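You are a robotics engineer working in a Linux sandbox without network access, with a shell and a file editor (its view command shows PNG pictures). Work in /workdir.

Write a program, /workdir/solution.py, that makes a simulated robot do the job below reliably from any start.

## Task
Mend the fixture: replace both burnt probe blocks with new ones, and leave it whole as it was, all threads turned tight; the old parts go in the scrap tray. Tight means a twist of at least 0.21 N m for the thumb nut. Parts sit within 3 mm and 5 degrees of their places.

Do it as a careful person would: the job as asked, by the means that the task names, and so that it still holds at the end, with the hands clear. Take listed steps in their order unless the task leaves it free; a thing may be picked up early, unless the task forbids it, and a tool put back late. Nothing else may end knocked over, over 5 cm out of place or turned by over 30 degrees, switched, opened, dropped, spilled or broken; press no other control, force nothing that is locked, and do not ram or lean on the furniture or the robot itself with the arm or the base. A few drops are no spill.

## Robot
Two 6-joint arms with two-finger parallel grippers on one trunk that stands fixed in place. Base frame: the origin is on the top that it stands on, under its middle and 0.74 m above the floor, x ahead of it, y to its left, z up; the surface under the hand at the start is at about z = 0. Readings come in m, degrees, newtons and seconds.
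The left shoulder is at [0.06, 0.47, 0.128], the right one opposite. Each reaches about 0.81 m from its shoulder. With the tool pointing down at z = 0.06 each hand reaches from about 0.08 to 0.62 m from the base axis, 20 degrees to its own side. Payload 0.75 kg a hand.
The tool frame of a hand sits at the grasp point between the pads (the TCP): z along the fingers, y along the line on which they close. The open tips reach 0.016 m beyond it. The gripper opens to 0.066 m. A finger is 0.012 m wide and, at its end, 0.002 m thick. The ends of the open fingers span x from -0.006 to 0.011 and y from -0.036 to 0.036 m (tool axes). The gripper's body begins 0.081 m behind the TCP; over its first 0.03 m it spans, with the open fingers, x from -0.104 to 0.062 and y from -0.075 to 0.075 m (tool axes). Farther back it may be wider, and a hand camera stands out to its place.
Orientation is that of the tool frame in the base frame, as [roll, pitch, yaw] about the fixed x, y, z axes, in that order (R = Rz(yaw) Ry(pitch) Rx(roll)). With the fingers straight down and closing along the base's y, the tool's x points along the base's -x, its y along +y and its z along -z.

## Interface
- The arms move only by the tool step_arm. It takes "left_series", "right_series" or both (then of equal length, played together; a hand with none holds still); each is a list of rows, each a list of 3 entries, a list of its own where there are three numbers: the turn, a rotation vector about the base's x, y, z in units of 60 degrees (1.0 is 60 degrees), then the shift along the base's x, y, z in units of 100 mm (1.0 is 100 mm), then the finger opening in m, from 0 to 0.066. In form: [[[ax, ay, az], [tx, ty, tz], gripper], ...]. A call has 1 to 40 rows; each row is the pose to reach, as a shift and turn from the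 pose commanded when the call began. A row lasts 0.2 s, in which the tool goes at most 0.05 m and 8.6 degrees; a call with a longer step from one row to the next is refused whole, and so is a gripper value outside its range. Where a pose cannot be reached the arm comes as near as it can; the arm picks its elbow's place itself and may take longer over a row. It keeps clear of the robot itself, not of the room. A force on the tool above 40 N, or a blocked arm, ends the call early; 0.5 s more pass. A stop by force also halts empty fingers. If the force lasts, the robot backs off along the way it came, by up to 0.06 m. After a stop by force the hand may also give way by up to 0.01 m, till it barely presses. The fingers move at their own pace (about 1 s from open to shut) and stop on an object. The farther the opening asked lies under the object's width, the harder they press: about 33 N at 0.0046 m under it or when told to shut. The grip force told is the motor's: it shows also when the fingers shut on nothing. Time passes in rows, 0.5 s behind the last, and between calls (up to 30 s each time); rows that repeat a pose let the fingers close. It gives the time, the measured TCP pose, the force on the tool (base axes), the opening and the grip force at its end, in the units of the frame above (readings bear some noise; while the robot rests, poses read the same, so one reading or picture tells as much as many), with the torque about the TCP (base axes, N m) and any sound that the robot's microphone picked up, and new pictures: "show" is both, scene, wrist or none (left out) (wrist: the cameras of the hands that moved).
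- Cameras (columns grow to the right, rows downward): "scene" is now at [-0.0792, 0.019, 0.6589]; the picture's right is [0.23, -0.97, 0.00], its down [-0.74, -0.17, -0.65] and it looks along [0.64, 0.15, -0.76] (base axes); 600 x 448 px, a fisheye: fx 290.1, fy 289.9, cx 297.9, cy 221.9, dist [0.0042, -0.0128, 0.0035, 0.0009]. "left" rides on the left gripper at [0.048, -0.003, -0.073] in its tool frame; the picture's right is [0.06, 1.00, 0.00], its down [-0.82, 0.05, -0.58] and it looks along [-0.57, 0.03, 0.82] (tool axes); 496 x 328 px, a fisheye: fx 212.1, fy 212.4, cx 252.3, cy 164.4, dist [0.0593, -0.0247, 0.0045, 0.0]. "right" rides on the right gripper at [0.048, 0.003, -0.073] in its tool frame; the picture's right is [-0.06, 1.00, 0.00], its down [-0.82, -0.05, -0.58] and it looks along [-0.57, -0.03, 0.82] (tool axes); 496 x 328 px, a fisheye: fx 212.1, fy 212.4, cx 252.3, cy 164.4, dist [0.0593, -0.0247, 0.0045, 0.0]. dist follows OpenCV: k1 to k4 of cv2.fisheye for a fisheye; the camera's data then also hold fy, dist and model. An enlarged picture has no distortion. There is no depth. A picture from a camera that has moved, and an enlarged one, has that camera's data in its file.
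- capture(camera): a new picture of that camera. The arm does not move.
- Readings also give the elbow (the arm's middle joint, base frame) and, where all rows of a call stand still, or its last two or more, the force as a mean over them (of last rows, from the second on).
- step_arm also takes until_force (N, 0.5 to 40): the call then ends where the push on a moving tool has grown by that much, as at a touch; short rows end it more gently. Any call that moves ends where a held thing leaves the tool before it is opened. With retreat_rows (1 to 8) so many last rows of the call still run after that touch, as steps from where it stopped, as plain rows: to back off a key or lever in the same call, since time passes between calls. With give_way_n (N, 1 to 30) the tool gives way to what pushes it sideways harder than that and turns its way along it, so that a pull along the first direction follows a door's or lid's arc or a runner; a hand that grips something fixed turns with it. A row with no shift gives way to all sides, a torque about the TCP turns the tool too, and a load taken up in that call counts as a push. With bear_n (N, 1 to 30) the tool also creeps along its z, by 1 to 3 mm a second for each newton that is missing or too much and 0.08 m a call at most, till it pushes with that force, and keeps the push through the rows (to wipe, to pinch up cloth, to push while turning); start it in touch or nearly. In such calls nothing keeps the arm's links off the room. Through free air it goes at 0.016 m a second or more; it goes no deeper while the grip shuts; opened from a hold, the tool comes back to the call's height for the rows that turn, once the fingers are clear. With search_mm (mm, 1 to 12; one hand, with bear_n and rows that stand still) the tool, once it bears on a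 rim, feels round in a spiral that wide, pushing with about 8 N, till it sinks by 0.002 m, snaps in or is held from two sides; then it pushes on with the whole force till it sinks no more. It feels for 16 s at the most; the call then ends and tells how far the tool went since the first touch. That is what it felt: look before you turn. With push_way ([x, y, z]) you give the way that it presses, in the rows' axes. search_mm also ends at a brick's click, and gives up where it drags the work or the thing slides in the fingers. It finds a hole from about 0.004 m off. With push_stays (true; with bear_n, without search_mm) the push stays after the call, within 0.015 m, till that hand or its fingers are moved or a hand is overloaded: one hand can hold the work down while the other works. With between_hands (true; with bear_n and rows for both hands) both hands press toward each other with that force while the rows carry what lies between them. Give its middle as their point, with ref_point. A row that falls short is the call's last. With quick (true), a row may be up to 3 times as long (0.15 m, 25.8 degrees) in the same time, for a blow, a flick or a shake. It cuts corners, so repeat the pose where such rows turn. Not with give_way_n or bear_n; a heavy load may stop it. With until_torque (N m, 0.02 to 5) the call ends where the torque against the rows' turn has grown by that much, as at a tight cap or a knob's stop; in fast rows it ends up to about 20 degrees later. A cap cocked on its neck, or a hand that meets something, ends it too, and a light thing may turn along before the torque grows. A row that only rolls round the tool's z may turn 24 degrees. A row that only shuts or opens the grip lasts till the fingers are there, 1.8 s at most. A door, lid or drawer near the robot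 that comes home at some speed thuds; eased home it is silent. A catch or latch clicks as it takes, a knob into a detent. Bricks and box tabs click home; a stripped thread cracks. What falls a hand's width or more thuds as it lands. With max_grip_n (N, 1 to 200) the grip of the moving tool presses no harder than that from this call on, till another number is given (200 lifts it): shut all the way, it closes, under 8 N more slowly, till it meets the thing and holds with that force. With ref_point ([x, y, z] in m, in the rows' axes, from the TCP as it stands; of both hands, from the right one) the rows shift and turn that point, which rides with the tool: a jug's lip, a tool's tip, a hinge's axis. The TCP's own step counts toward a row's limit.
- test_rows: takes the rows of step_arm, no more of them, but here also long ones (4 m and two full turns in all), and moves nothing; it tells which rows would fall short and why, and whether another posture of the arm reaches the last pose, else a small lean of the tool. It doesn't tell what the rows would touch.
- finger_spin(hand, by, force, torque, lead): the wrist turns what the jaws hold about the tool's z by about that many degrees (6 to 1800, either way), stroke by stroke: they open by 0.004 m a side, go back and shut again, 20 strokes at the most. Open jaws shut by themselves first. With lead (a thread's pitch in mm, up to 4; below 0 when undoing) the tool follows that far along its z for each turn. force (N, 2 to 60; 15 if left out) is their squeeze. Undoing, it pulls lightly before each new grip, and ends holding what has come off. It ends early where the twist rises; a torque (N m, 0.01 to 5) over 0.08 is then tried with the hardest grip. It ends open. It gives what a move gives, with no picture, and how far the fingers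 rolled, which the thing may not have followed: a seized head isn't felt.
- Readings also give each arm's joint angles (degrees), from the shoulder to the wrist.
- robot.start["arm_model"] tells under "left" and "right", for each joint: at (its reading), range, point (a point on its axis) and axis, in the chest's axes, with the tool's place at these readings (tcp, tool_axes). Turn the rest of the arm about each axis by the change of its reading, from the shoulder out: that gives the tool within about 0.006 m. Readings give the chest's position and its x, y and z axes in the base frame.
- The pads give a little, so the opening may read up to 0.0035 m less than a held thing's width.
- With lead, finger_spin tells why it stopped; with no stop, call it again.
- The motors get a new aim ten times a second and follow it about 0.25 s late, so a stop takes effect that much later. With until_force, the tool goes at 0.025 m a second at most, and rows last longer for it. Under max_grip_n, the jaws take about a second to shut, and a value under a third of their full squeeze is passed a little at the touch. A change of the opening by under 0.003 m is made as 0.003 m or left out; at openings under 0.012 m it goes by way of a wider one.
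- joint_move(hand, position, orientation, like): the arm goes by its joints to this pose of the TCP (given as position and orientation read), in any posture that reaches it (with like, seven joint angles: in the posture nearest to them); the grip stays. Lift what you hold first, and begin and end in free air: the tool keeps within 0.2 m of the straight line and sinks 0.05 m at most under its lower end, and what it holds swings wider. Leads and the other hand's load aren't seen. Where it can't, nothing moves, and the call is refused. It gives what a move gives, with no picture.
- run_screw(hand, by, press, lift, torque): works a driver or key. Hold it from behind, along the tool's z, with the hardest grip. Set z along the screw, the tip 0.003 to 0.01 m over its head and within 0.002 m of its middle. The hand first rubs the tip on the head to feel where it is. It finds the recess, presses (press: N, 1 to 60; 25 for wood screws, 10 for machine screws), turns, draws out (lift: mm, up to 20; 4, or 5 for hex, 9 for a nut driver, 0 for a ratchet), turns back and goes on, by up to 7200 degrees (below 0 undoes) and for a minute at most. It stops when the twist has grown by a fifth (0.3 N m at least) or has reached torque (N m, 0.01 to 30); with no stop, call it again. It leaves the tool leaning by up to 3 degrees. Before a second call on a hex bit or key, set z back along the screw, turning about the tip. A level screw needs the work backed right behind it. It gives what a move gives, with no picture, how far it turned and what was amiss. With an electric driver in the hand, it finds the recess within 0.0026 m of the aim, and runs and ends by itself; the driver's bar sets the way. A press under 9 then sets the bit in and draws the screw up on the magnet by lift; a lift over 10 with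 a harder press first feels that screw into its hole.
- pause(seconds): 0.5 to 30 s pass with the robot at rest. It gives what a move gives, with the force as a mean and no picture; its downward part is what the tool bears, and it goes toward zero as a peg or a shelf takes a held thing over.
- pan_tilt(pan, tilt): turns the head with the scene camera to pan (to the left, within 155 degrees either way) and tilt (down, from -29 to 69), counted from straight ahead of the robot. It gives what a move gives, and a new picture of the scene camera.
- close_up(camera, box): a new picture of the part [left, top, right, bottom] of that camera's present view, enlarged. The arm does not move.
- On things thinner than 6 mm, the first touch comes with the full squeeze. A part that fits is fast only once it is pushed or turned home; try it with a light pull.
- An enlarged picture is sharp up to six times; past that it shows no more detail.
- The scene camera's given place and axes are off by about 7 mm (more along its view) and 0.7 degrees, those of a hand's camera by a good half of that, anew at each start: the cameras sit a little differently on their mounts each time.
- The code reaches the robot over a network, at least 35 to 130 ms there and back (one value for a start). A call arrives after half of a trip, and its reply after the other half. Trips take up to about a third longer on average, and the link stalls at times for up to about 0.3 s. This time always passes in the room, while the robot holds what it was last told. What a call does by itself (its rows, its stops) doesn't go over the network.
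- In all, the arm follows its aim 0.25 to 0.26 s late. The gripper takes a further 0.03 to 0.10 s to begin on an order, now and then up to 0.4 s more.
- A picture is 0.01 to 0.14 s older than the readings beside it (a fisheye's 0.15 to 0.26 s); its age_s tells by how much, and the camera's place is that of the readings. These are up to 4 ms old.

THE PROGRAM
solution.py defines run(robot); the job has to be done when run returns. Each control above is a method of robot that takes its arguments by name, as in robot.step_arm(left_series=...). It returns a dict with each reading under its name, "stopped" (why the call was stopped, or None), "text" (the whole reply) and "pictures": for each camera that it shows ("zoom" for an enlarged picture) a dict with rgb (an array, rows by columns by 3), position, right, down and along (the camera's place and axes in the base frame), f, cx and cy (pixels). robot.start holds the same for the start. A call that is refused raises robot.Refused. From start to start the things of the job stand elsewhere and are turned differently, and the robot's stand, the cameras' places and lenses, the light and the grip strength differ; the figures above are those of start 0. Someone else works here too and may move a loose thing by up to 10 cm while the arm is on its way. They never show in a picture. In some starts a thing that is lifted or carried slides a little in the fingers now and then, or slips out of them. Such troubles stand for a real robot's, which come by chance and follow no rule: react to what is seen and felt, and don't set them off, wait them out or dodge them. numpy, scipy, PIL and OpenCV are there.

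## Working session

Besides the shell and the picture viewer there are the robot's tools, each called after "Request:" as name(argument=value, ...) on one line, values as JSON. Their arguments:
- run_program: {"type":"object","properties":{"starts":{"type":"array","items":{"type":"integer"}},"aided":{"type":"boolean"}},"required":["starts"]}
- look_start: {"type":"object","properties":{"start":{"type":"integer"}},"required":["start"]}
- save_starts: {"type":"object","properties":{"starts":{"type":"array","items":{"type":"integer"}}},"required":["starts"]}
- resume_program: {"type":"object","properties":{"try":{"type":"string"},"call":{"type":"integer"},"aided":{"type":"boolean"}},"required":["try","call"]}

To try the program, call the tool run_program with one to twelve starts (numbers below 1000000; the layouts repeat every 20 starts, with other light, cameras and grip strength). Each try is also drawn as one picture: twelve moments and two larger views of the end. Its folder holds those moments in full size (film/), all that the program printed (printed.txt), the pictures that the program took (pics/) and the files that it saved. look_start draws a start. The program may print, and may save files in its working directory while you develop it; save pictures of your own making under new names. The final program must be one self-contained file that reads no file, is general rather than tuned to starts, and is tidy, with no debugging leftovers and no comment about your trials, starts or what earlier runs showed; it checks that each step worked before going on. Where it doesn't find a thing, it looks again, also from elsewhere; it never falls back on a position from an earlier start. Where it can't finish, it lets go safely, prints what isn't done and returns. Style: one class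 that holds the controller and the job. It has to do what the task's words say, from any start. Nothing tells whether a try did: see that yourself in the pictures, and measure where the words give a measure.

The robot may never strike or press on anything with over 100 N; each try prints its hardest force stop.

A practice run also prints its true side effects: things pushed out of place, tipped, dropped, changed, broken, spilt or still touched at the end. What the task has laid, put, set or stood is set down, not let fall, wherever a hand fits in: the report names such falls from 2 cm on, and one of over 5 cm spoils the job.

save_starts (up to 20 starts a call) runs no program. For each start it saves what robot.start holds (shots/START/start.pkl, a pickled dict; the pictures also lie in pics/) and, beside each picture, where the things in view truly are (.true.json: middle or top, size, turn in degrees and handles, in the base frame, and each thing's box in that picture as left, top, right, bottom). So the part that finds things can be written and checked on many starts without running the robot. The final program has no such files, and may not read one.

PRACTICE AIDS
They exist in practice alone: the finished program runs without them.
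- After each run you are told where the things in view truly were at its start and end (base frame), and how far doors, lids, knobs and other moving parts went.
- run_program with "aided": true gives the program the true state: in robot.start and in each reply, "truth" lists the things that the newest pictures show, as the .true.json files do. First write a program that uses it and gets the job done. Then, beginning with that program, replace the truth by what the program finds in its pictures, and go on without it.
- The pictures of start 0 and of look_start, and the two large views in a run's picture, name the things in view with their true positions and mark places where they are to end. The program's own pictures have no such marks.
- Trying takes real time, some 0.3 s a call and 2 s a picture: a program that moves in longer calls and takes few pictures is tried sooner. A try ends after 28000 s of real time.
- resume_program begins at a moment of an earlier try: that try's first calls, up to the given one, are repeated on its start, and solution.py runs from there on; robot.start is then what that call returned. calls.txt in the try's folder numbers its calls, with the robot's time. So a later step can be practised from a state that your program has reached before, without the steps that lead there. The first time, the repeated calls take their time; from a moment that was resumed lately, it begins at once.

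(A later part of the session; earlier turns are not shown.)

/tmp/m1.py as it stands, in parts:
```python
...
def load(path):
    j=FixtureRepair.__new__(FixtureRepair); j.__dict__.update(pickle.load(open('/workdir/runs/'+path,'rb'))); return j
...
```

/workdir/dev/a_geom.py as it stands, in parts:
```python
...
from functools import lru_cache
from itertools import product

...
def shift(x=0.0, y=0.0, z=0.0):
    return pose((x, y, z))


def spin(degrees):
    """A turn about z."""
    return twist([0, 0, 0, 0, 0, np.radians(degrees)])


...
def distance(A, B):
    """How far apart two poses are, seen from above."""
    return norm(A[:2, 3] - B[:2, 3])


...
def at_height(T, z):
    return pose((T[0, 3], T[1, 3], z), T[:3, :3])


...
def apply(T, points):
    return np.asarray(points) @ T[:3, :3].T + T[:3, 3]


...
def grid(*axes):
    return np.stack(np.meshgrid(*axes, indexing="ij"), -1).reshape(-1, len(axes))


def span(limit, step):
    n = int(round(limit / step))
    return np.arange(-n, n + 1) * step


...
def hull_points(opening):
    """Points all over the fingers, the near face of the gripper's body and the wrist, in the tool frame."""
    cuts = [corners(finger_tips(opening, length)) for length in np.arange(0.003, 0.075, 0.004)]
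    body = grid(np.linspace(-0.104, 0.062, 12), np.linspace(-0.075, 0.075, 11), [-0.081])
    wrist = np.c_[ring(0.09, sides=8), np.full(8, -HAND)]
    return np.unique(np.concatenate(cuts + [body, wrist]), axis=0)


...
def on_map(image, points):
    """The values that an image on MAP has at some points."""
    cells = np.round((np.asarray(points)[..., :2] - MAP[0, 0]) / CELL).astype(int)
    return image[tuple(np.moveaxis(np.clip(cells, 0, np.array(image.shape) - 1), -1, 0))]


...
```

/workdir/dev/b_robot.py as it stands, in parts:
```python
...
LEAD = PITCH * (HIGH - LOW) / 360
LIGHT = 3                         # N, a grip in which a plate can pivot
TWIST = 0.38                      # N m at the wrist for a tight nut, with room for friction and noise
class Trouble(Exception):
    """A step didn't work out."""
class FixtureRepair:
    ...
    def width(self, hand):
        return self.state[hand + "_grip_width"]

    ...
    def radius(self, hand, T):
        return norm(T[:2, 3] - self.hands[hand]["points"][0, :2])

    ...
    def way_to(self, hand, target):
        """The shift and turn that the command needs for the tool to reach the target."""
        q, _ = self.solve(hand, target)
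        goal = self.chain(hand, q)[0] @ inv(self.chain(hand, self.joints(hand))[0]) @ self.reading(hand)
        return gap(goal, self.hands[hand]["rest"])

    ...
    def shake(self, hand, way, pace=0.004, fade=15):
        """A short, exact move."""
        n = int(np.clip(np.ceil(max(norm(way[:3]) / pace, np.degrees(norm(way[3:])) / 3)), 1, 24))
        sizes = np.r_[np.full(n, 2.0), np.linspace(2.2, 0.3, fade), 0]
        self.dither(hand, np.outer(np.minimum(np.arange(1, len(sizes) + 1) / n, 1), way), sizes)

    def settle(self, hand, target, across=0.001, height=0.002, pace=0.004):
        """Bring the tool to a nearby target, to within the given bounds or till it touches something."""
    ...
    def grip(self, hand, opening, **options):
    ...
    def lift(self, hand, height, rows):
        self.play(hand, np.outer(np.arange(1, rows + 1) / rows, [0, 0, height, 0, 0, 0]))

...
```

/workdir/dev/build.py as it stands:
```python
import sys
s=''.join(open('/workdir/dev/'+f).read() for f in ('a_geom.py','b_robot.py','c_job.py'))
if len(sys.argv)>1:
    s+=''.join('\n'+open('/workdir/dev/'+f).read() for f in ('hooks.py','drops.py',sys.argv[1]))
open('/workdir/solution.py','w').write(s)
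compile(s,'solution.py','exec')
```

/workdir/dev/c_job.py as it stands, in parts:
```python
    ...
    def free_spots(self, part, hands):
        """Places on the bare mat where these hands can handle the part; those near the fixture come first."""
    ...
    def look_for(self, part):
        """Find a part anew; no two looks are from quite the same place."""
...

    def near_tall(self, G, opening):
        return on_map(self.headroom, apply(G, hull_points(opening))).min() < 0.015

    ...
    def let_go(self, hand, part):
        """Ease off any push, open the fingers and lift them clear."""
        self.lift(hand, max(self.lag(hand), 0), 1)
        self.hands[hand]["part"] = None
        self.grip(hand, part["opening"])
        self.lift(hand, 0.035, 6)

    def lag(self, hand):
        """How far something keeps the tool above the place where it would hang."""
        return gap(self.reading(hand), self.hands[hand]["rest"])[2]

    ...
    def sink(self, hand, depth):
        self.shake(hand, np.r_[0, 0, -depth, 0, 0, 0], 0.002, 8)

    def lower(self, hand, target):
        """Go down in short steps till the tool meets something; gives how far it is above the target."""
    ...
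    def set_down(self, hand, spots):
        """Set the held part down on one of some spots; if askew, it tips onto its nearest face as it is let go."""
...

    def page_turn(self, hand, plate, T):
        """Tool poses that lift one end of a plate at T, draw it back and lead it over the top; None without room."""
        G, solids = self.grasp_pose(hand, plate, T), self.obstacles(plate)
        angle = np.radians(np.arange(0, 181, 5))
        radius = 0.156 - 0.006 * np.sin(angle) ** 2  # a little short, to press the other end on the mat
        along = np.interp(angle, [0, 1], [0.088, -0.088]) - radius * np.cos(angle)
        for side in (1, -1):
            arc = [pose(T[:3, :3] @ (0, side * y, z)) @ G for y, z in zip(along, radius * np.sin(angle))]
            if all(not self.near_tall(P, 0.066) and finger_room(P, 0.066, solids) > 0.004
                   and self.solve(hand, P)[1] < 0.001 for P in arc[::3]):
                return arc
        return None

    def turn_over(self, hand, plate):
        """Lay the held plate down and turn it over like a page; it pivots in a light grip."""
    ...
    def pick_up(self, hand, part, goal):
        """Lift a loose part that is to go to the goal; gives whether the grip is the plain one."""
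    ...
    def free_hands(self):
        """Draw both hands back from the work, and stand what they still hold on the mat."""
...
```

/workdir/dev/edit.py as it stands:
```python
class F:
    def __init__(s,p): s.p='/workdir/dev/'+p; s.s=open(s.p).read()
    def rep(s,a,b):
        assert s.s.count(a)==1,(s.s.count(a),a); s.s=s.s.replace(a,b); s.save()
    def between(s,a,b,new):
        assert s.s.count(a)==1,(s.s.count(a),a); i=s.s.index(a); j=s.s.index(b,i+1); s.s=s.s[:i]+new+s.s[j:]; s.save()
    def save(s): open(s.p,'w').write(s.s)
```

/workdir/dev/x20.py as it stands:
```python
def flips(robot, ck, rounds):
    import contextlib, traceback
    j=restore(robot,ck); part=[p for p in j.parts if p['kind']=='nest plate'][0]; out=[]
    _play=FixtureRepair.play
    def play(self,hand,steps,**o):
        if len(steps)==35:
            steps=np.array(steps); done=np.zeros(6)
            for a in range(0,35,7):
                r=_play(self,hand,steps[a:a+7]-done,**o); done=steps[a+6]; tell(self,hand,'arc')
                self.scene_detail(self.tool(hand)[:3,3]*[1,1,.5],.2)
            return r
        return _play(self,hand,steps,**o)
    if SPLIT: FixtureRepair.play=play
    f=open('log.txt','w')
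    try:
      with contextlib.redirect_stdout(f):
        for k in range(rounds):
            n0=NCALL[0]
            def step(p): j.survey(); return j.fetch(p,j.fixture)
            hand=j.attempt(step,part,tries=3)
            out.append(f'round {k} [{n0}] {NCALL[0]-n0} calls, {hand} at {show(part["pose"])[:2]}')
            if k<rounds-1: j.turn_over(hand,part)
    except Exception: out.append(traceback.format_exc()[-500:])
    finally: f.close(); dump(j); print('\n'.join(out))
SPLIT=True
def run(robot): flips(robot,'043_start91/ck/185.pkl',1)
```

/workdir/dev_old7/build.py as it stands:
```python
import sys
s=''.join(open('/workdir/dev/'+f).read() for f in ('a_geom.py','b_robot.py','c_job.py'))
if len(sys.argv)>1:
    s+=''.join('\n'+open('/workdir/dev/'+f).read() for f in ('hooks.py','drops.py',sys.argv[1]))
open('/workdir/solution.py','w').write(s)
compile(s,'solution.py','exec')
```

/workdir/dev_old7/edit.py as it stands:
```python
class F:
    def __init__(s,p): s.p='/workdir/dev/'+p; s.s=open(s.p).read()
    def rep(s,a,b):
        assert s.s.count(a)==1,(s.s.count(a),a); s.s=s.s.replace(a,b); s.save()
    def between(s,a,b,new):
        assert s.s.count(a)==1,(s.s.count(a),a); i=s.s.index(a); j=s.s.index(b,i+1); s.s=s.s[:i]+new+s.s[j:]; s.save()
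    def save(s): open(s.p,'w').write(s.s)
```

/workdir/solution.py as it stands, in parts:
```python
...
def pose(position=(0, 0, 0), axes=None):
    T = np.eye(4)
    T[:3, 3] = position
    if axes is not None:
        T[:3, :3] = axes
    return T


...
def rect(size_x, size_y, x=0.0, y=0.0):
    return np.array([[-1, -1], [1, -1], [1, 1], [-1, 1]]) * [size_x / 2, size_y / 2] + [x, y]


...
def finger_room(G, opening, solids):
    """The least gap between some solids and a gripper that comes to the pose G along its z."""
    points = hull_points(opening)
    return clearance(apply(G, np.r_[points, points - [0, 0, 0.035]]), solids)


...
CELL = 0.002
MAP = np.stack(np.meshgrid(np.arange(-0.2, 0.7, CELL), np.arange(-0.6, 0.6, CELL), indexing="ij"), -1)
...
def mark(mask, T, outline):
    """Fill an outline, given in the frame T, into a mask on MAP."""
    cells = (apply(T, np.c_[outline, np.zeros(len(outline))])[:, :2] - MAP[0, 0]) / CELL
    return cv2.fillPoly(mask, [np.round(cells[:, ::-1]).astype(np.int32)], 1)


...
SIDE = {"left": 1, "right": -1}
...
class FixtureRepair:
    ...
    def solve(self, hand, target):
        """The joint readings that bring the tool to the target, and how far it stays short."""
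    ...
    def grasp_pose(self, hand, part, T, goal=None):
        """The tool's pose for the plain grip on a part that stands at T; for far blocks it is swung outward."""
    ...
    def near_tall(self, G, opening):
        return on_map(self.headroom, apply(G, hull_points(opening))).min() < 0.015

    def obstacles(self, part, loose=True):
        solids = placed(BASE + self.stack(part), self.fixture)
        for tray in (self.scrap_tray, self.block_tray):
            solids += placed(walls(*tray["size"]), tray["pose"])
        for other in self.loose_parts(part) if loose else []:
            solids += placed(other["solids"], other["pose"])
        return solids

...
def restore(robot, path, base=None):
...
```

```bash
cd /workdir; grep -v "fit#" runs/050_start91/log.txt | awk '/DROP 1/,/DROP 2/' | cut -c1-170 | grep -v settle; cat /tmp/lg.py; python3 - <<'E'
import pickle,numpy as np
L=pickle.load(open('/workdir/runs/050_start91/log.pkl','rb'))
for i,(c,k,r) in enumerate(L):
    s=k.get('right_series') or k.get('left_series')
    if c=='step_arm' and len(s)==35 and abs(s[17][1][2])>1:
        for j in range(i-3,i+3):
            c,k,r=L[j]; s=k.get('right_series')
            print(j+134,len(s),k.get('max_grip_n'),np.round(np.array(r['right_position'])*1000),r['right_grip_width'],r['right_finger_force'],r['right_wrist_force'],(r['stopped'] or '')[:60])
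        print()
E
```

```text
== [177] t=417.2 DROP 1
Trouble: dropped.
== [181] t=420.3 free_hands [] -> 
   [183] sight_seated nest plate False raised 0.0
   [183] search_view nest plate True [337.57 -24.13   2.2 ] lean 0 heading 171
== [183] t=421.9 look_for ['nest plate'] -> 
   [189] search_view nest plate True [337.89 -22.09   2.73] lean 0 heading 171
   [190] choose_grasp [338.52 -18.32  25.21] pitch 0 heading 81 roll 0 need 0 (0.066, False)
== [203] t=473.4 pick_up ['right', 'nest plate'] -> False
   [203] choose_landing [  48. -180.] lean 0 tool pitch 0 heading 90
   [208] sight_held tips in part [ 0.08 -0.09  6.18] pitch 0.9 heading -90.1
   [213] lower 1.9 lag 4.3
== [216] t=502.3 set_down ['right'] -> 
   [219] search_view nest plate True [  46.47 -178.62    1.12] lean 0 heading -180
   [219] choose_grasp [  46.46 -174.92   18.62] pitch 0 heading 90 roll 0 need 0 (0.066, True)
== [228] t=526.2 pick_up ['right', 'nest plate'] -> True
   [228] choose_landing [ 308. -308.] lean 0 tool pitch 0 heading 90
   [232] sight_held tips in part [ 0.06  0.66 -1.66] pitch 0.2 heading -90.2
   [237] lower 1.6 lag 4.2
== [240] t=554.1 set_down ['right'] -> 
== [252] t=596.2 turn_over ['right', 'nest plate'] -> 
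   [256] search_view nest plate True [ 305.37 -312.52    2.11] lean 0 heading 158
   [256] choose_grasp [ 306.73 -309.08   19.61] pitch 0 heading 68 roll 0 need 0 (0.066, True)
== [265] t=621.4 pick_up ['right', 'nest plate'] -> True
   [265] choose_landing [ 308. -308.] lean 0 tool pitch -0 heading 90
   [268] sight_held tips in part [ 0.03 -0.63 -0.83] pitch 0.3 heading -89.9
   [272] lower 2.0 lag 4.6
== [275] t=642.7 set_down ['right'] -> 
== [286] t=675.2 turn_over ['right', 'nest plate'] -> 
   [290] search_view nest plate True [ 309.69 -317.88   -0.52] lean 0 heading 179
   [290] choose_grasp [ 309.75 -314.18   16.98] pitch 0 heading 89 roll 0 need 0 (0.066, True)
== [299] t=700.7 pick_up ['right', 'nest plate'] -> True
== [303] t=707.6 DROP 2
import pickle,sys,numpy as np
np.set_printoptions(precision=1,suppress=True,linewidth=200)
L=pickle.load(open(f'/workdir/runs/{sys.argv[1]}/log.pkl','rb')); base=int(sys.argv[2]); h=sys.argv[3]
for n in range(int(sys.argv[4]),int(sys.argv[5])+1):
    c,k,r=L[n-base-1]
    if h+'_series' in k or c=='pause':
        rows=k.get(h+'_series',[[[0]*3,[0]*3,0]])
        print(n,c[:5],len(rows),'last',(np.array(rows[-1][0])*60),(np.array(rows[-1][1])*100),rows[-1][2],'p',np.array(r[h+'_position'])*1000,'j6',r[h+'_joint angles'][-1],'w',r[h+'_grip_width'],'F',r[h+'_wrist_force'],'Tz',r[h+'_wrist_torque'][2],(r['stopped'] or '')[:60])
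244 11 None [ 299. -240.   16.] 0.066 0.2 [-2.5, -2.8, 7.2] 
245 1 3 [ 297. -239.   16.] 0.0584 1.8 [-3.3, -3.0, 8.6] 
246 1 3 [ 297. -239.   16.] 0.0584 2.6 [-3.4, -3.3, 8.5] 
247 35 None [ 302. -373.   35.] 0.0 0.1 [-0.3, 0.5, 2.0] 
248 20 None [ 302. -374.   27.] 0.0 0.2 [-9.5, -5.1, 27.9] 
249 1 200 [ 305. -375.   29.] 0.0652 0.1 [3.6, -0.3, 3.0] 

278 11 None [ 301. -239.   16.] 0.066 0.0 [-1.7, -2.8, 4.5] 
279 1 3 [ 298. -238.   16.] 0.054 12.7 [-4.9, -4.8, 7.4] 
280 1 3 [ 299. -238.   16.] 0.054 3.4 [-5.5, -4.5, 6.7] 
281 35 None [ 303. -372.   36.] 0.0544 4.2 [0.5, -0.4, 2.0] 
282 20 None [ 300. -374.   18.] 0.054 3.1 [1.2, 0.5, -2.8] 
283 1 200 [ 300. -374.   18.] 0.066 0.0 [3.1, 1.7, -2.7] 

442 11 None [ 299. -240.   16.] 0.066 0.0 [-0.1, -0.6, 5.1] 
443 1 3 [ 298. -239.   16.] 0.0544 3.6 [-0.5, -0.8, 4.1] 
444 1 3 [ 298. -239.   16.] 0.0544 3.3 [-0.3, 0.4, 3.0] 
445 35 None [ 302. -372.   34.] 0.0544 3.9 [0.9, 0.1, 1.1] 
446 20 None [ 299. -374.   17.] 0.054 2.9 [2.8, 1.2, -2.8] 
447 1 200 [ 299. -374.   17.] 0.066 0.1 [0.9, 1.1, -1.7] 

524 11 None [ 300. -373.   16.] 0.066 0.0 [-1.0, -0.9, 4.4] 
525 1 3 [ 297. -372.   16.] 0.0588 2.3 [-3.1, -0.5, 9.5] 
526 1 3 [ 297. -372.   16.] 0.0588 2.5 [-2.7, 0.0, 8.4] 
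527 35 None [ 301. -238.   32.] 0.0 0.0 [0.6, -0.2, 2.4] 
528 20 None [ 301. -238.   27.] 0.0 1.4 [-7.5, -6.6, 24.4] 
529 1 200 [ 304. -239.   28.] 0.0656 0.1 [1.5, -0.2, 1.2] 

559 11 None [ 301. -374.   16.] 0.066 0.0 [-1.1, -1.2, 7.6] 
560 1 3 [ 298. -374.   16.] 0.0604 2.7 [-4.5, -1.5, 12.3] 
561 1 3 [ 298. -374.   16.] 0.0604 2.4 [-4.9, -2.1, 12.1] 
562 35 None [ 300. -240.   32.] 0.0 12.0 [0.1, 0.9, 2.8] 
563 20 None [ 300. -239.   27.] 0.0 12.9 [-9.7, -8.9, 27.9] 
564 1 200 [ 304. -241.   28.] 0.0656 0.2 [2.5, -1.6, 2.2] 

596 11 None [ 301. -374.   16.] 0.066 0.0 [0.0, -0.2, 2.6] 
597 1 3 [ 301. -374.   16.] 0.054 3.4 [1.6, 1.1, 2.8] 
598 1 3 [ 301. -374.   16.] 0.054 4.0 [1.9, 1.4, 3.4] 
599 35 None [ 302. -239.   33.] 0.0544 4.9 [-0.2, 1.5, 1.6] 
600 20 None [ 300. -240.   16.] 0.0544 4.8 [1.1, 0.2, 0.7] 
601 1 200 [ 300. -240.   16.] 0.066 0.1 [0.3, -0.4, 1.1] 

685 11 None [ 303. -373.   16.] 0.066 0.1 [0.8, 0.1, 7.8] 
686 1 3 [ 302. -373.   16.] 0.064 4.0 [-1.8, -1.0, 8.0] 
687 1 3 [ 302. -373.   16.] 0.064 3.6 [-1.7, -1.5, 8.2] 
688 35 None [ 302. -239.   30.] 0.0 0.0 [1.7, 0.7, 2.6] 
689 20 None [ 302. -238.   27.] 0.0 0.1 [1.4, 2.1, 4.4] stopped in row 8 (right hand): the force on the tool passed 
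690 1 200 [ 304. -239.   28.] 0.0656 0.1 [1.0, -1.1, 1.7] 

766 11 None [ 302. -373.   16.] 0.066 0.0 [-1.1, -1.2, 10.7] 
767 1 3 [ 302. -373.   16.] 0.0544 3.2 [-2.5, -1.6, 13.0] 
768 1 3 [ 302. -373.   16.] 0.0544 3.8 [-2.2, -1.7, 11.5] 
769 35 None [ 299. -373.  163.] 0.0312 0.1 [-1.1, -0.4, -1.0] stopped in row 20 (right hand): the held thing left the tool
770 1 200 [ 299. -373.  163.] 0.066 0.0 [-0.8, -0.9, -0.2] Traceback (most recent call last):
  File "<stdin>", line 8, in <module>
TypeError: object of type 'NoneType' has no len()
```

```bash
cd /workdir/dev; python3 - <<'E'
from edit import F
f=F('c_job.py')
f.between('''    def turn_over(self, hand, plate):''','''    def pick_up(self, hand, part, goal):''','''    def turn_over(self, hand, plate):
        """Lay the held plate down and turn it over like a page; it pivots in a light grip."""
        spots = [at_height(plate["pose"], 0)] * int(plate["pose"][2, 3] < 0.006) + self.free_spots(plate, [hand])
        self.set_down(hand, [T for T in spots if self.page_turn(hand, plate, T)])
        arc = self.page_turn(hand, plate, plate["pose"])
        if not arc:
            raise Trouble(f"there is no room to turn the {plate['kind']} over")
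        self.settle(hand, shift(z=0.02) @ arc[0], 0.002, 0.003, pace=0.008)
        self.settle(hand, arc[0], 0.0015, 0.0012)
        self.sink(hand, 0.0025)
        self.grip(hand, 0.0)
        self.lift(hand, 0.008, 2)
        try:
            self.grip(hand, 0.0, max_grip_n=LIGHT)
            self.play(hand, [self.way_to(hand, G) for G in arc[2:-1]])
            if self.width(hand) < 0.045:
                raise Trouble(f"the {plate['kind']} left the fingers")
            self.shake(hand, self.way_to(hand, arc[-1]))
        finally:
            self.grip(hand, 0.066, max_grip_n=200)
        self.let_go(hand, plate)

''')
E
sed -i "s/SPLIT=True/SPLIT=False/; s#flips(robot,'043_start91/ck/185.pkl',1)#flips(robot,'043_start91/ck/185.pkl',8)#" x20.py; python3 build.py x20.py
cat > /tmp/arcs.py <<'E'
import pickle,numpy as np,sys
L=pickle.load(open(f'/workdir/runs/{sys.argv[1]}/log.pkl','rb')); base=int(sys.argv[2])
for i,(c,k,r) in enumerate(L):
    h='right' if 'right_series' in k else 'left'; s=k.get(h+'_series')
    if c=='step_arm' and len(s)>=34 and abs(s[17][1][2])>1 and 'max_grip_n' in L[i-1][1]:
        print(i+base+1,h,' | '.join(f"{np.round(np.array(r[h+'_position'])*1000)} w{r[h+'_grip_width']*1000:.1f} F{r[h+'_finger_force']} {(r['stopped'] or '')[:50]}" for c,k,r in L[i-1:i+2]))
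E
```

```text
(no output)
```

Request:
resume_program(try="043_start91", call=185)

```text
start 91: the program ran to its end; ended at 893 s after 204 calls; force stops 0; side effects: none; picture: runs/051_start91/film.png
truly, at the start (base frame, m): probe block middle [0.156, -0.232, 0.023], turned -61.0 degrees; probe block middle [0.225, 0.0, 0.049], turned -90.0 degrees; probe block middle [0.185, -0.284, 0.023], turned -61.0 degrees; guide plate middle [0.225, 0.0, 0.053], turned -90.0 degrees; nest plate middle [0.225, 0.0, 0.063], turned -90.0 degrees; thumb nut middle [0.225, 0.07, 0.075], turned -90.0 degrees; thumb nut middle [0.225, -0.07, 0.075], turned -90.0 degrees; burnt probe block middle [0.225, 0.034, 0.049], turned -90.0 degrees; burnt probe block middle [0.225, -0.034, 0.049], turned -90.0 degrees; scrap tray inside top [0.305, 0.27, 0.004], turned -90.0 degrees; leaflet middle [0.498, -0.006, 0.133], turned -91.0 degrees; block tray middle [0.171, -0.258, 0.008], turned -61.0 degrees; scrap tray middle [0.305, 0.27, 0.013], turned -90.0 degrees
truly, at the end (base frame, m): probe block middle [0.156, -0.232, 0.023], turned -61.0 degrees; probe block middle [0.225, 0.0, 0.049], turned -90.0 degrees; probe block middle [0.185, -0.284, 0.023], turned -61.0 degrees; guide plate middle [0.225, 0.0, 0.053], turned -90.0 degrees; nest plate middle [0.303, -0.399, 0.006], turned 90.0 degrees; thumb nut middle [0.189, 0.191, 0.008], turned -130.0 degrees; thumb nut middle [0.259, -0.186, 0.008], turned -136.0 degrees; burnt probe block middle [0.225, 0.034, 0.049], turned -90.0 degrees; burnt probe block middle [0.225, -0.034, 0.049], turned -90.0 degrees; scrap tray inside top [0.305, 0.27, 0.004], turned -90.0 degrees; block tray middle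 [0.171, -0.258, 0.008], turned -61.0 degrees; scrap tray middle [0.305, 0.27, 0.013], turned -90.0 degrees; leaflet middle [0.498, -0.006, 0.133], turned -91.0 degrees
round 0 [185] 54 calls, right at [ 308.34 -320.62]
round 1 [261] 50 calls, right at [ 312.66 -342.78]
round 2 [333] 55 calls, right at [ 314.17 -395.05]
 line 851, in rise
    self.lift(hand, min(z - now[2, 3] + 0.004, 0.2), 6)
    ~~~~~~~~~^^^^^^^^^^^^^^^^^^^^^^^^^^^^^^^^^^^^^^^^^^
  File "solution.py", line 844, in lift
    self.play(hand, np.outer(np.arange(1, rows + 1) / rows, [0, 0, height, 0, 0, 0]))
    ~~~~~~~~~^^^^^^^^^^^^^^^^^^^^^^^^^^^^^^^^^^^^^^^^^^^^^^^^^^^^^^^^^^^^^^^^^^^^^^^^
  File "solution.py", line 729, in play
    raise Trouble(f"the {arm['part']['kind']} left the fingers")
<run_path>.Trouble: the nest plate left the fingers
```

```bash
cd /workdir; grep -E "Trouble|DROP|turn_over|drag|STOP|step_arm" runs/051_start91/log.txt | cut -c1-200; python3 /tmp/arcs.py 051_start91 185
```

```text
== [226] t=528.2 turn_over ['right', 'nest plate'] -> 
== [261] t=608.0 turn_over ['right', 'nest plate'] -> 
== [298] t=694.0 turn_over ['right', 'nest plate'] -> 
== [333] t=774.0 turn_over ['right', 'nest plate'] -> 
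   [365] STOPPED step_arm stopped in row 24 (right hand): the held thing left the tool; the commanded pose is now th
Trouble: stopped in row 24 (right hand): the held thing left the tool; the commanded pose is now the measured one.
   [389] STOPPED step_arm stopped in row 6 (right hand): the held thing left the tool; the commanded pose is now the
221 right [ 297. -243.   16.] w54.0 F4.6  | [ 301. -372.   35.] w54.0 F1.8  | [ 299. -374.   17.] w54.0 F1.5 
256 right [ 298. -254.   17.] w54.0 F4.6  | [ 302. -384.   34.] w54.4 F3.5  | [ 300. -387.   17.] w53.6 F1.9 
293 right [ 297. -265.   16.] w54.0 F4.0  | [ 306. -396.   35.] w54.4 F2.0  | [ 305. -398.   18.] w54.0 F1.7 
328 right [ 298. -276.   17.] w54.0 F4.4  | [ 308. -407.   34.] w54.4 F3.1  | [ 305. -408.   17.] w54.0 F2.2 
365 right [ 299. -287.   17.] w54.0 F3.9  | [ 304. -346.  145.] w52.4 F3.5 stopped in row 24 (right hand): the held thing lef | [ 304. -346.  145.] w66.0 F0.0 
```

```bash
cd /workdir/dev; python3 - <<'E'
from edit import F
f=F('c_job.py')
f.rep('''        self.settle(hand, arc[0], 0.0015, 0.0012)
        self.sink(hand, 0.0025)
        self.grip(hand, 0.0)
        self.lift(hand, 0.008, 2)
''','''        self.settle(hand, arc[0], 0.0015, 0.0012)
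        self.lower(hand, arc[0])
        self.shake(hand, np.r_[0, 0, self.lag(hand) + 0.003, 0, 0, 0])  # the tips take it halfway up its sides
        self.grip(hand, 0.0)
        self.lift(hand, 0.008, 2)
''')
f=F('b_robot.py')
f.rep("LIGHT = 3 ","LIGHT = 4 ")
f=F('x20.py')
f.rep("            if k<rounds-1: j.turn_over(hand,part)","            if k<rounds-1:\n                try: j.turn_over(hand,part)\n                except Trouble as t: out.append(str(t)[:60]); j.free_hands(); j.look_for(part)")
E
python3 build.py x20.py
```

```text
(no output)
```

Request:
resume_program(try="043_start91", call=185)

```text
start 91: the program ran to its end; ended at 1687 s after 548 calls; force stops 0; side effects: pf nest is still touched; picture: runs/052_start91/film.png
truly, at the start (base frame, m): probe block middle [0.156, -0.232, 0.023], turned -61.0 degrees; probe block middle [0.225, 0.0, 0.049], turned -90.0 degrees; probe block middle [0.185, -0.284, 0.023], turned -61.0 degrees; guide plate middle [0.225, 0.0, 0.053], turned -90.0 degrees; nest plate middle [0.225, 0.0, 0.063], turned -90.0 degrees; thumb nut middle [0.225, 0.07, 0.075], turned -90.0 degrees; thumb nut middle [0.225, -0.07, 0.075], turned -90.0 degrees; burnt probe block middle [0.225, 0.034, 0.049], turned -90.0 degrees; burnt probe block middle [0.225, -0.034, 0.049], turned -90.0 degrees; scrap tray inside top [0.305, 0.27, 0.004], turned -90.0 degrees; leaflet middle [0.498, -0.006, 0.133], turned -91.0 degrees; block tray middle [0.171, -0.258, 0.008], turned -61.0 degrees; scrap tray middle [0.305, 0.27, 0.013], turned -90.0 degrees
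truly, at the end (base frame, m): probe block middle [0.156, -0.232, 0.023], turned -61.0 degrees; probe block middle [0.225, 0.0, 0.049], turned -90.0 degrees; probe block middle [0.185, -0.284, 0.023], turned -61.0 degrees; guide plate middle [0.225, 0.0, 0.053], turned -90.0 degrees; nest plate middle [0.302, -0.476, 0.042], turned -84.0 degrees; thumb nut middle [0.189, 0.191, 0.008], turned -130.0 degrees; thumb nut middle [0.259, -0.186, 0.008], turned -136.0 degrees; burnt probe block middle [0.225, 0.034, 0.049], turned -90.0 degrees; burnt probe block middle [0.225, -0.034, 0.049], turned -90.0 degrees; scrap tray inside top [0.305, 0.27, 0.004], turned -90.0 degrees; block tray middle [0.171, -0.258, 0.008], turned -61.0 degrees; scrap tray middle [0.305, 0.27, 0.013], turned -90.0 degrees
round 0 [185] 53 calls, right at [ 308.38 -319.04]
round 1 [261] 50 calls, right at [ 311.72 -335.26]
round 2 [335] 51 calls, right at [ 314.92 -349.36]
round 3 [409] 49 calls, right at [ 320.01 -359.41]
round 4 [481] 52 calls, right at [ 323.79 -369.58]
round 5 [555] 52 calls, right at [ 327.41 -383.95]
stopped in row 25 (right hand): the held thing left the tool
Traceback (most recent call last):
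  File "solution.py", line 1905, in flips
    hand=j.attempt(step,part,tries=3)
  File "solution.py", line 1684, in attempt
    raise Trouble(f"a step failed {tries} times")
<run_path>.Trouble: a step failed 3 times
```

```bash
cd /workdir; grep -E "Trouble|DROP|drag|STOP|step_arm" runs/052_start91/log.txt | cut -c1-200; python3 /tmp/arcs.py 052_start91 185
```

```text
   [625] STOPPED step_arm stopped in row 25 (right hand): the held thing left the tool; the commanded pose is now th
Trouble: there is no room for the nest plate.
   [704] STOPPED step_arm stopped in row 21 (right hand): the held thing left the tool; the commanded pose is now th
Trouble: stopped in row 21 (right hand): the held thing left the tool; the commanded pose is now the measured one.
Trouble: there is no room for the nest plate.
220 right [ 297. -243.   22.] w54.0 F4.5  | [ 300. -372.   35.] w54.4 F5.0  | [ 299. -374.   17.] w54.0 F4.3 
256 right [ 298. -253.   21.] w54.0 F4.6  | [ 301. -381.   34.] w54.4 F2.5  | [ 298. -385.   17.] w53.6 F2.2 
293 right [ 300. -260.   21.] w54.0 F4.0  | [ 304. -390.   34.] w54.0 F3.9  | [ 302. -391.   18.] w54.0 F3.8 
330 right [ 301. -268.   22.] w54.0 F4.6  | [ 303. -398.   35.] w54.0 F4.6  | [ 302. -400.   17.] w53.6 F2.6 
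368 right [ 302. -275.   22.] w54.0 F5.2  | [ 308. -406.   35.] w54.4 F5.0  | [ 305. -407.   18.] w54.0 F4.2 
404 right [ 305. -283.   23.] w54.0 F4.4  | [ 308. -413.   35.] w54.4 F5.7  | [ 307. -415.   17.] w53.6 F2.3 
441 right [ 306. -288.   23.] w54.0 F4.0  | [ 313. -420.   34.] w54.4 F4.7  | [ 311. -420.   17.] w54.0 F4.5 
476 right [ 308. -292.   23.] w54.0 F4.6  | [ 316. -423.   36.] w54.0 F4.6  | [ 314. -425.   18.] w53.2 F1.9 
515 right [ 309. -298.   22.] w54.0 F4.7  | [ 321. -429.   34.] w54.4 F4.8  | [ 317. -429.   17.] w54.0 F5.0 
550 right [ 310. -303.   22.] w54.0 F4.5  | [ 320. -433.   34.] w54.0 F4.8  | [ 319. -435.   18.] w54.0 F4.4 
588 right [ 312. -313.   23.] w54.0 F3.9  | [ 323. -444.   36.] w54.4 F5.2  | [ 321. -446.   17.] w54.0 F4.9 
625 right [ 312. -317.   22.] w54.0 F4.4  | [ 318. -382.  142.] w53.2 F1.0 stopped in row 25 (right hand): the held thing lef | [ 318. -381.  142.] w66.0 F0.1 
704 right [ 294. -376.   24.] w54.0 F4.3  | [ 297. -356.  161.] w38.0 F0.1 stopped in row 21 (right hand): the held thing lef | [ 297. -356.  161.] w66.0 F0.1 
```

```bash
cd /workdir/dev; python3 - <<'E'
from edit import F
f=F('c_job.py')
f.rep('''        spots = [at_height(plate["pose"], 0)] * int(plate["pose"][2, 3] < 0.006) + self.free_spots(plate, [hand])
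        self.set_down(hand, [T for T in spots if self.page_turn(hand, plate, T)])
''','''        if plate["pose"][2, 3] < 0.006:  # where it lay, the mat is free again
            mark(self.mat, plate["pose"], rect(0.07, 0.19))
        self.set_down(hand, [T for T in self.free_spots(plate, [hand]) if self.page_turn(hand, plate, T)])
''')
E
python3 build.py x20.py; cat > /tmp/g2.py <<'E'
import pickle,os,types,glob,re,time,io,contextlib
os.chdir('/tmp')
exec(open('/workdir/solution.py').read())
for d in sorted(glob.glob('/workdir/runs/04[01]_start*'),key=lambda d:int(d[-2:])%20):
    txt=open(d+'/log.txt').read()
    out=[]
    for pat in (r"== \[(\d+)\].*take_off .*nest",r"== \[(\d+)\].*pick_up .*nest"):
        m=re.findall(pat,txt)
        if not m: continue
        j=restore(types.SimpleNamespace(start={}),d[14:]+f'/ck/{m[-1] if "pick" in pat else m[0]}.pkl')
        p=[p for p in j.parts if p['kind']=='nest plate'][0]
        if p['pose'][2,3]<.006: mark(j.mat,p['pose'],rect(.07,.19))
        for h in SIDE:
            t=time.time(); S=j.free_spots(p,[h]); n=sum(bool(j.page_turn(h,p,T)) for T in S)
            out.append(f'{h[0]} {n}/{len(S)} {time.time()-t:.1f}s')
    print(int(d[-2:])%20,d[-11:],out)
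E
python3 /tmp/g2.py
```

```text
3 040_start83 ['l 8/50 1.2s', 'r 0/50 0.7s', 'l 8/50 1.5s', 'r 0/50 0.7s']
4 040_start84 ['l 12/50 1.4s', 'r 14/50 1.4s', 'l 12/50 1.6s', 'r 7/50 1.3s']
5 040_start85 ['l 13/50 1.5s', 'r 7/50 0.9s', 'l 13/50 1.7s', 'r 7/50 1.1s']
6 040_start86 ['l 6/50 1.0s', 'r 0/50 0.8s', 'l 6/50 1.1s', 'r 0/36 0.6s']
7 041_start87 ['l 8/50 1.4s', 'r 5/50 0.9s', 'l 8/50 1.6s', 'r 6/50 1.0s']
8 041_start88 ['l 20/50 1.6s', 'r 0/46 0.6s', 'l 20/50 1.8s', 'r 0/45 0.6s']
9 041_start89 ['l 0/30 0.5s', 'r 19/50 1.7s', 'l 0/21 0.4s', 'r 19/50 2.0s']
10 041_start90 ['l 0/50 0.8s', 'r 0/50 0.9s']
11 040_start71 ['l 0/50 0.8s', 'r 1/50 1.0s', 'l 0/50 0.9s', 'r 1/50 1.2s']
11 041_start91 ['l 0/50 0.8s', 'r 1/50 1.0s', 'l 0/50 0.9s', 'r 1/50 1.1s']
12 041_start92 ['l 20/50 1.6s', 'r 1/50 0.8s', 'l 20/50 1.9s', 'r 0/50 0.8s']
12 040_start72 ['l 21/50 1.6s', 'r 3/50 0.9s', 'l 21/50 1.8s', 'r 3/50 1.0s']
13 040_start73 ['l 6/42 0.8s', 'r 17/50 1.7s', 'l 6/33 0.8s', 'r 17/50 1.9s']
13 041_start93 ['l 7/37 0.8s', 'r 17/50 1.7s', 'l 6/35 0.9s', 'r 17/50 2.0s']
14 041_start94 ['l 35/50 1.8s', 'r 2/50 1.0s', 'l 35/50 2.1s', 'r 2/50 1.1s']
14 040_start74 ['l 35/50 1.8s', 'r 6/50 1.0s', 'l 35/50 2.0s', 'r 6/46 1.2s']
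15 040_start75 ['l 11/50 1.0s', 'r 27/50 1.7s', 'l 11/50 1.2s', 'r 15/50 1.6s']
15 041_start95 ['l 6/50 1.0s', 'r 26/50 1.7s', 'l 7/50 1.2s', 'r 17/50 1.6s']
16 040_start76 ['l 15/50 1.4s', 'r 17/50 1.6s', 'l 6/50 1.2s', 'r 17/50 1.8s']
16 041_start96 ['l 14/50 1.2s', 'r 13/50 1.4s', 'l 5/50 1.3s', 'r 13/50 1.6s']
17 040_start77 ['l 0/50 0.6s', 'r 8/50 1.4s', 'l 0/50 0.7s', 'r 11/50 1.6s']
17 041_start97 ['l 0/50 0.6s', 'r 10/50 1.5s', 'l 0/50 0.7s', 'r 12/50 1.6s']
18 041_start98 ['l 37/50 1.7s', 'r 19/50 1.3s', 'l 37/50 2.0s', 'r 20/50 1.5s']
18 040_start78 ['l 37/50 1.8s', 'r 20/50 1.3s', 'l 37/50 2.1s', 'r 21/50 1.6s']
```

```bash
cd /workdir; cat > /tmp/g3.py <<'E'
import pickle,os,types,glob,re,time,io,contextlib
os.chdir('/tmp')
exec(open('/workdir/solution.py').read())
ims=[]
for d in ['040_start83','040_start86','041_start88','041_start89','041_start90','041_start91','041_start92','040_start77']:
    txt=open('/workdir/runs/'+d+'/log.txt').read()
    m=re.findall(r"== \[(\d+)\].*take_off .*nest",txt)
    j=restore(types.SimpleNamespace(start={}),d+f'/ck/{m[0]}.pkl')
    p=[p for p in j.parts if p['kind']=='nest plate'][0]
    im=np.dstack([j.mat*60+(j.headroom>.015)*60]*3).astype(np.uint8)
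    for h in SIDE:
        for T in j.free_spots(p,[h]):
            G, solids = j.grasp_pose(h, p, T), j.obstacles(p)
            angle = np.radians(np.arange(0, 181, 15)); radius=.156
            along = np.interp(angle, [0, 1], [0.088, -0.088]) - radius * np.cos(angle)
            res=[]
            for side in (1,-1):
                arc = [pose(T[:3, :3] @ (0, side * y, z)) @ G for y, z in zip(along, radius * np.sin(angle))]
                res.append((all(not j.near_tall(P,.066) for P in arc),all(finger_room(P,.066,solids)>.004 for P in arc),all(j.solve(h,P)[1]<.001 for P in arc)))
            b=max(res,key=sum)
            c=((T[:2,3]-MAP[0,0])/CELL).astype(int)
            cv2.circle(im,(int(c[1]),int(c[0])),3,(255*b[0],255*b[1],255*b[2]),-1)
    im=im[::-1,::-1].copy(); cv2.putText(im,d,(4,14),0,.5,(0,255,255)); ims.append(cv2.resize(im,(480,360)))
cv2.imwrite('/tmp/m.png',np.vstack([np.hstack(ims[i:i+4]) for i in (0,4)]))
E
python3 /tmp/g3.py
```

```text
(no output)
```

View /tmp/m.png

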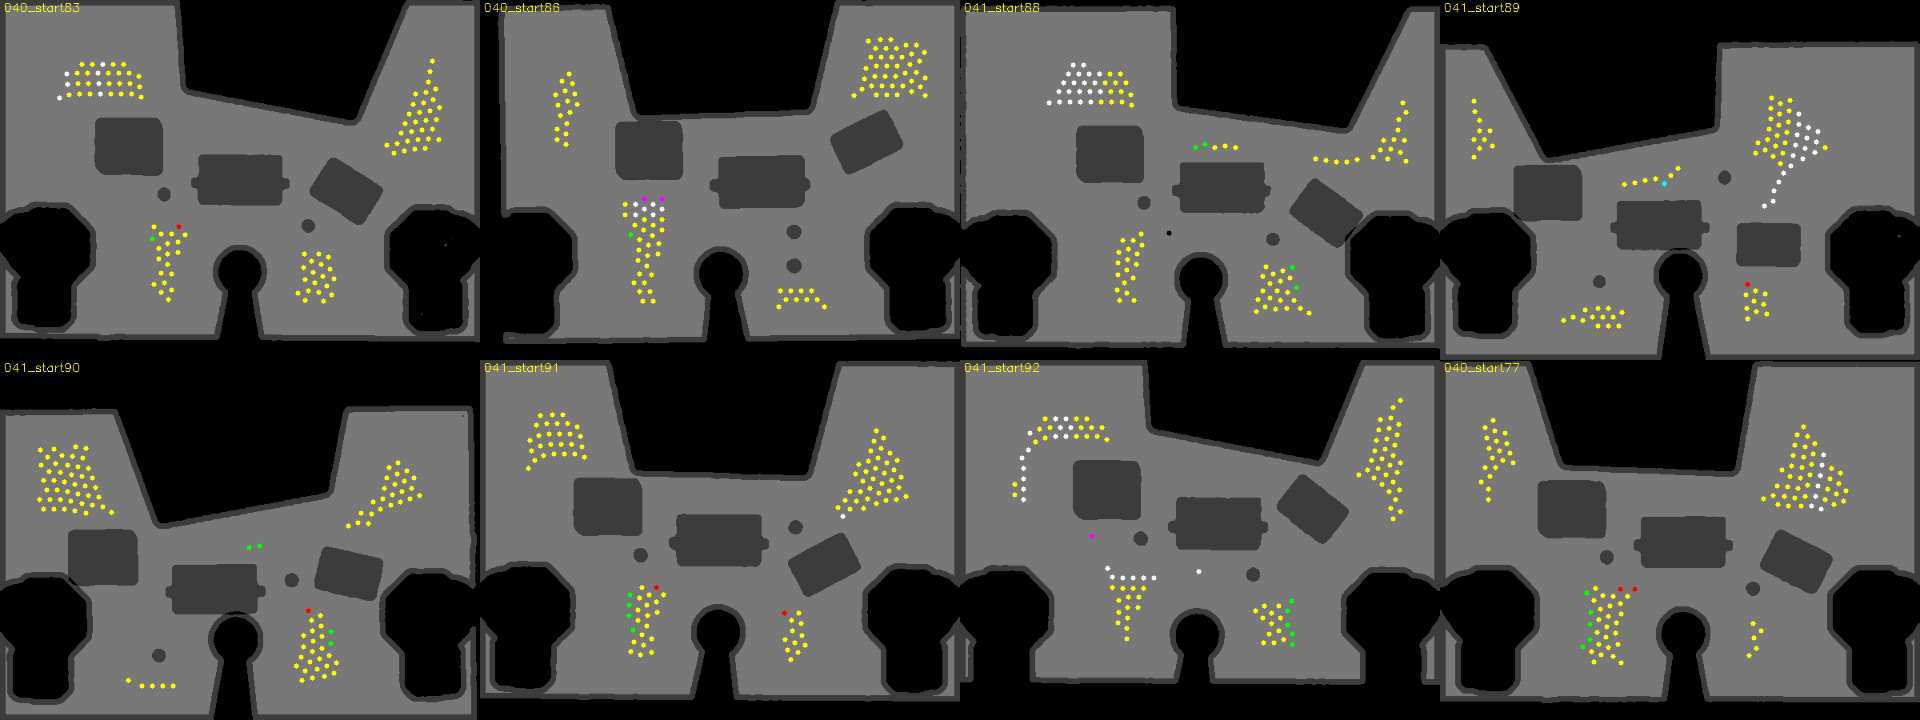

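```bash
cd /workdir/dev; python3 - <<'E'
from edit import F
f=F('c_job.py')
f.rep('''        if plate["pose"][2, 3] < 0.006:  # where it lay, the mat is free again
            mark(self.mat, plate["pose"], rect(0.07, 0.19))
        self.set_down(hand, [T for T in self.free_spots(plate, [hand]) if self.page_turn(hand, plate, T)])
''','''        if plate["pose"][2, 3] < 0.006:  # where it lay, the mat is free again
            mark(self.mat, plate["pose"], rect(0.07, 0.19))
        self.set_down(hand, list(islice(self.turning_spots(hand, plate), 3)))
''')
f.rep('''    def turn_over(self, hand, plate):''','''    def turning_spots(self, hand, plate):
        """Poses on the bare mat at which a plate can be turned over; those near it come first."""
        face = grid(span(0.045, 0.009), span(0.105, 0.007), [0])
        places = sorted((shift(*xy) for xy in MAP[::12, ::12].reshape(-1, 2)), key=lambda P: distance(P, plate["pose"]))
        for T in (P @ spin(turn) for P in places if 0.27 < self.radius(hand, P) < 0.5 for turn in span(80, 40)):
            if on_map(self.mat, apply(T, face)).all() and self.page_turn(hand, plate, T, 0.012):
                yield T

    def turn_over(self, hand, plate):''')
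f.rep('''    def page_turn(self, hand, plate, T):''','''    def page_turn(self, hand, plate, T, spare=0.0):''')
f.rep('''            if all(not self.near_tall(P, 0.066) and finger_room(P, 0.066, solids) > 0.004
''','''            if all(not self.near_tall(P, 0.066, spare) and finger_room(P, 0.066, solids) > 0.003 + spare
''')
f.rep('''    def near_tall(self, G, opening):
        return on_map(self.headroom, apply(G, hull_points(opening))).min() < 0.015''','''    def near_tall(self, G, opening, spare=0.0):
        return on_map(self.headroom, apply(G, hull_points(opening))).min() < 0.015 + spare''')
f.rep("self.page_turn(hand, plate, T, 0.012)","self.page_turn(hand, plate, T, 0.008)")
f=F('a_geom.py')
f.rep("from itertools import product","from itertools import islice, product")
E
python3 build.py x20.py; sed -i 's/S=j.free_spots(p,\[h\]); n=sum(bool(j.page_turn(h,p,T)) for T in S)/S=list(islice(j.turning_spots(h,p),3)); n=[(*show(T)[:2].astype(int).tolist(),round(heading(T))) for T in S[:1]]/' /tmp/g2.py; python3 /tmp/g2.py
```

```text
3 040_start83 ['l [(88, 144, 80)]/3 0.3s', 'r [(352, -384, 40)]/3 0.8s', 'l [(40, 168, 80)]/3 0.4s', 'r [(352, -384, 40)]/3 0.9s']
4 040_start84 ['l [(208, 192, -80)]/3 0.2s', 'r [(136, -72, -40)]/3 0.2s', 'l [(136, 72, 40)]/3 0.7s', 'r [(256, -264, 0)]/3 0.2s']
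5 040_start85 ['l [(280, 24, 0)]/3 0.4s', 'r []/0 2.0s', 'l [(-32, 168, 80)]/3 1.0s', 'r []/0 2.2s']
6 040_start86 ['l [(136, 120, 40)]/3 0.3s', 'r []/0 1.7s', 'l [(184, 144, 0)]/3 0.4s', 'r []/0 0.9s']
7 041_start87 ['l [(16, 168, 80)]/3 0.4s', 'r [(304, -96, 0)]/3 0.2s', 'l [(-32, 168, 80)]/3 0.4s', 'r [(208, -216, -80)]/3 1.6s']
8 041_start88 ['l [(64, 144, 80)]/3 0.4s', 'r []/0 1.1s', 'l [(40, 144, 80)]/3 0.5s', 'r []/0 1.3s']
9 041_start89 ['l []/0 1.1s', 'r [(256, -192, 80)]/3 0.3s', 'l []/0 1.1s', 'r [(256, -192, 80)]/3 1.3s']
10 041_start90 ['l []/0 2.3s', 'r [(16, -144, -80)]/3 0.3s']
11 040_start71 ['l [(88, 192, 40)]/3 0.3s', 'r [(64, -168, -40)]/3 0.2s', 'l [(88, 192, 40)]/3 0.2s', 'r [(16, -144, -80)]/3 0.5s']
11 041_start91 ['l [(88, 168, 40)]/3 0.3s', 'r [(88, -168, -40)]/3 0.3s', 'l [(40, 168, 80)]/3 0.4s', 'r [(64, -192, -40)]/3 0.3s']
12 041_start92 ['l [(136, 120, 40)]/3 0.4s', 'r [(160, -216, 80)]/3 0.9s', 'l [(136, 120, 40)]/3 0.6s', 'r [(112, -192, 80)]/3 1.1s']
12 040_start72 ['l [(136, 120, 40)]/3 0.4s', 'r [(160, -216, 80)]/3 1.0s', 'l [(112, 120, 40)]/3 0.5s', 'r [(112, -192, 80)]/3 1.2s']
13 040_start73 ['l [(280, 48, 0)]/3 0.2s', 'r [(-32, -168, -80)]/3 0.9s', 'l [(280, 120, 0)]/3 1.3s', 'r [(-32, -168, -80)]/3 2.0s']
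13 041_start93 ['l []/0 1.5s', 'r [(-32, -168, -80)]/3 1.0s', 'l []/0 1.6s', 'r [(-32, -168, -80)]/3 2.4s']
14 041_start94 ['l [(208, 24, 0)]/3 0.3s', 'r [(112, -192, -40)]/3 1.0s', 'l [(184, 24, 0)]/3 0.4s', 'r [(352, -480, -80)]/3 2.0s']
14 040_start74 ['l [(232, 24, -40)]/3 0.4s', 'r [(472, -456, 80)]/3 1.0s', 'l [(232, 24, -40)]/3 0.5s', 'r []/0 1.0s']
15 040_start75 ['l [(160, 0, 0)]/3 0.2s', 'r [(160, 0, 0)]/3 0.4s', 'l [(160, 0, 0)]/3 0.2s', 'r [(400, -264, 0)]/3 0.1s']
15 041_start95 ['l [(136, 120, 40)]/3 0.5s', 'r [(184, -216, 80)]/3 0.3s', 'l [(136, 120, 40)]/3 0.6s', 'r [(400, -264, 0)]/3 0.1s']
16 040_start76 ['l [(232, 192, -80)]/3 0.3s', 'r [(448, -192, 40)]/3 0.6s', 'l [(280, 264, 0)]/3 0.1s', 'r [(136, -192, -80)]/3 1.2s']
16 041_start96 ['l [(208, 192, -80)]/3 0.3s', 'r [(136, -72, -40)]/3 0.6s', 'l [(256, 264, 0)]/3 0.2s', 'r [(136, -72, -40)]/3 0.9s']
17 040_start77 ['l [(64, 144, 80)]/3 0.3s', 'r [(352, -216, 40)]/3 0.4s', 'l [(64, 144, 80)]/3 0.3s', 'r [(352, -384, -80)]/3 0.6s']
17 041_start97 ['l [(64, 168, -80)]/3 0.3s', 'r [(328, -216, 40)]/3 0.4s', 'l [(64, 168, -80)]/3 0.4s', 'r [(352, -336, 0)]/3 0.6s']
18 041_start98 ['l [(232, 24, -40)]/3 0.2s', 'r [(400, -336, 0)]/3 0.7s', 'l [(184, 24, 0)]/3 0.4s', 'r [(400, -336, 0)]/3 1.1s']
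18 040_start78 ['l [(208, 24, 0)]/3 0.3s', 'r [(160, -48, -40)]/3 0.4s', 'l [(160, 24, 0)]/3 0.3s', 'r [(160, -48, -40)]/3 1.0s']
```

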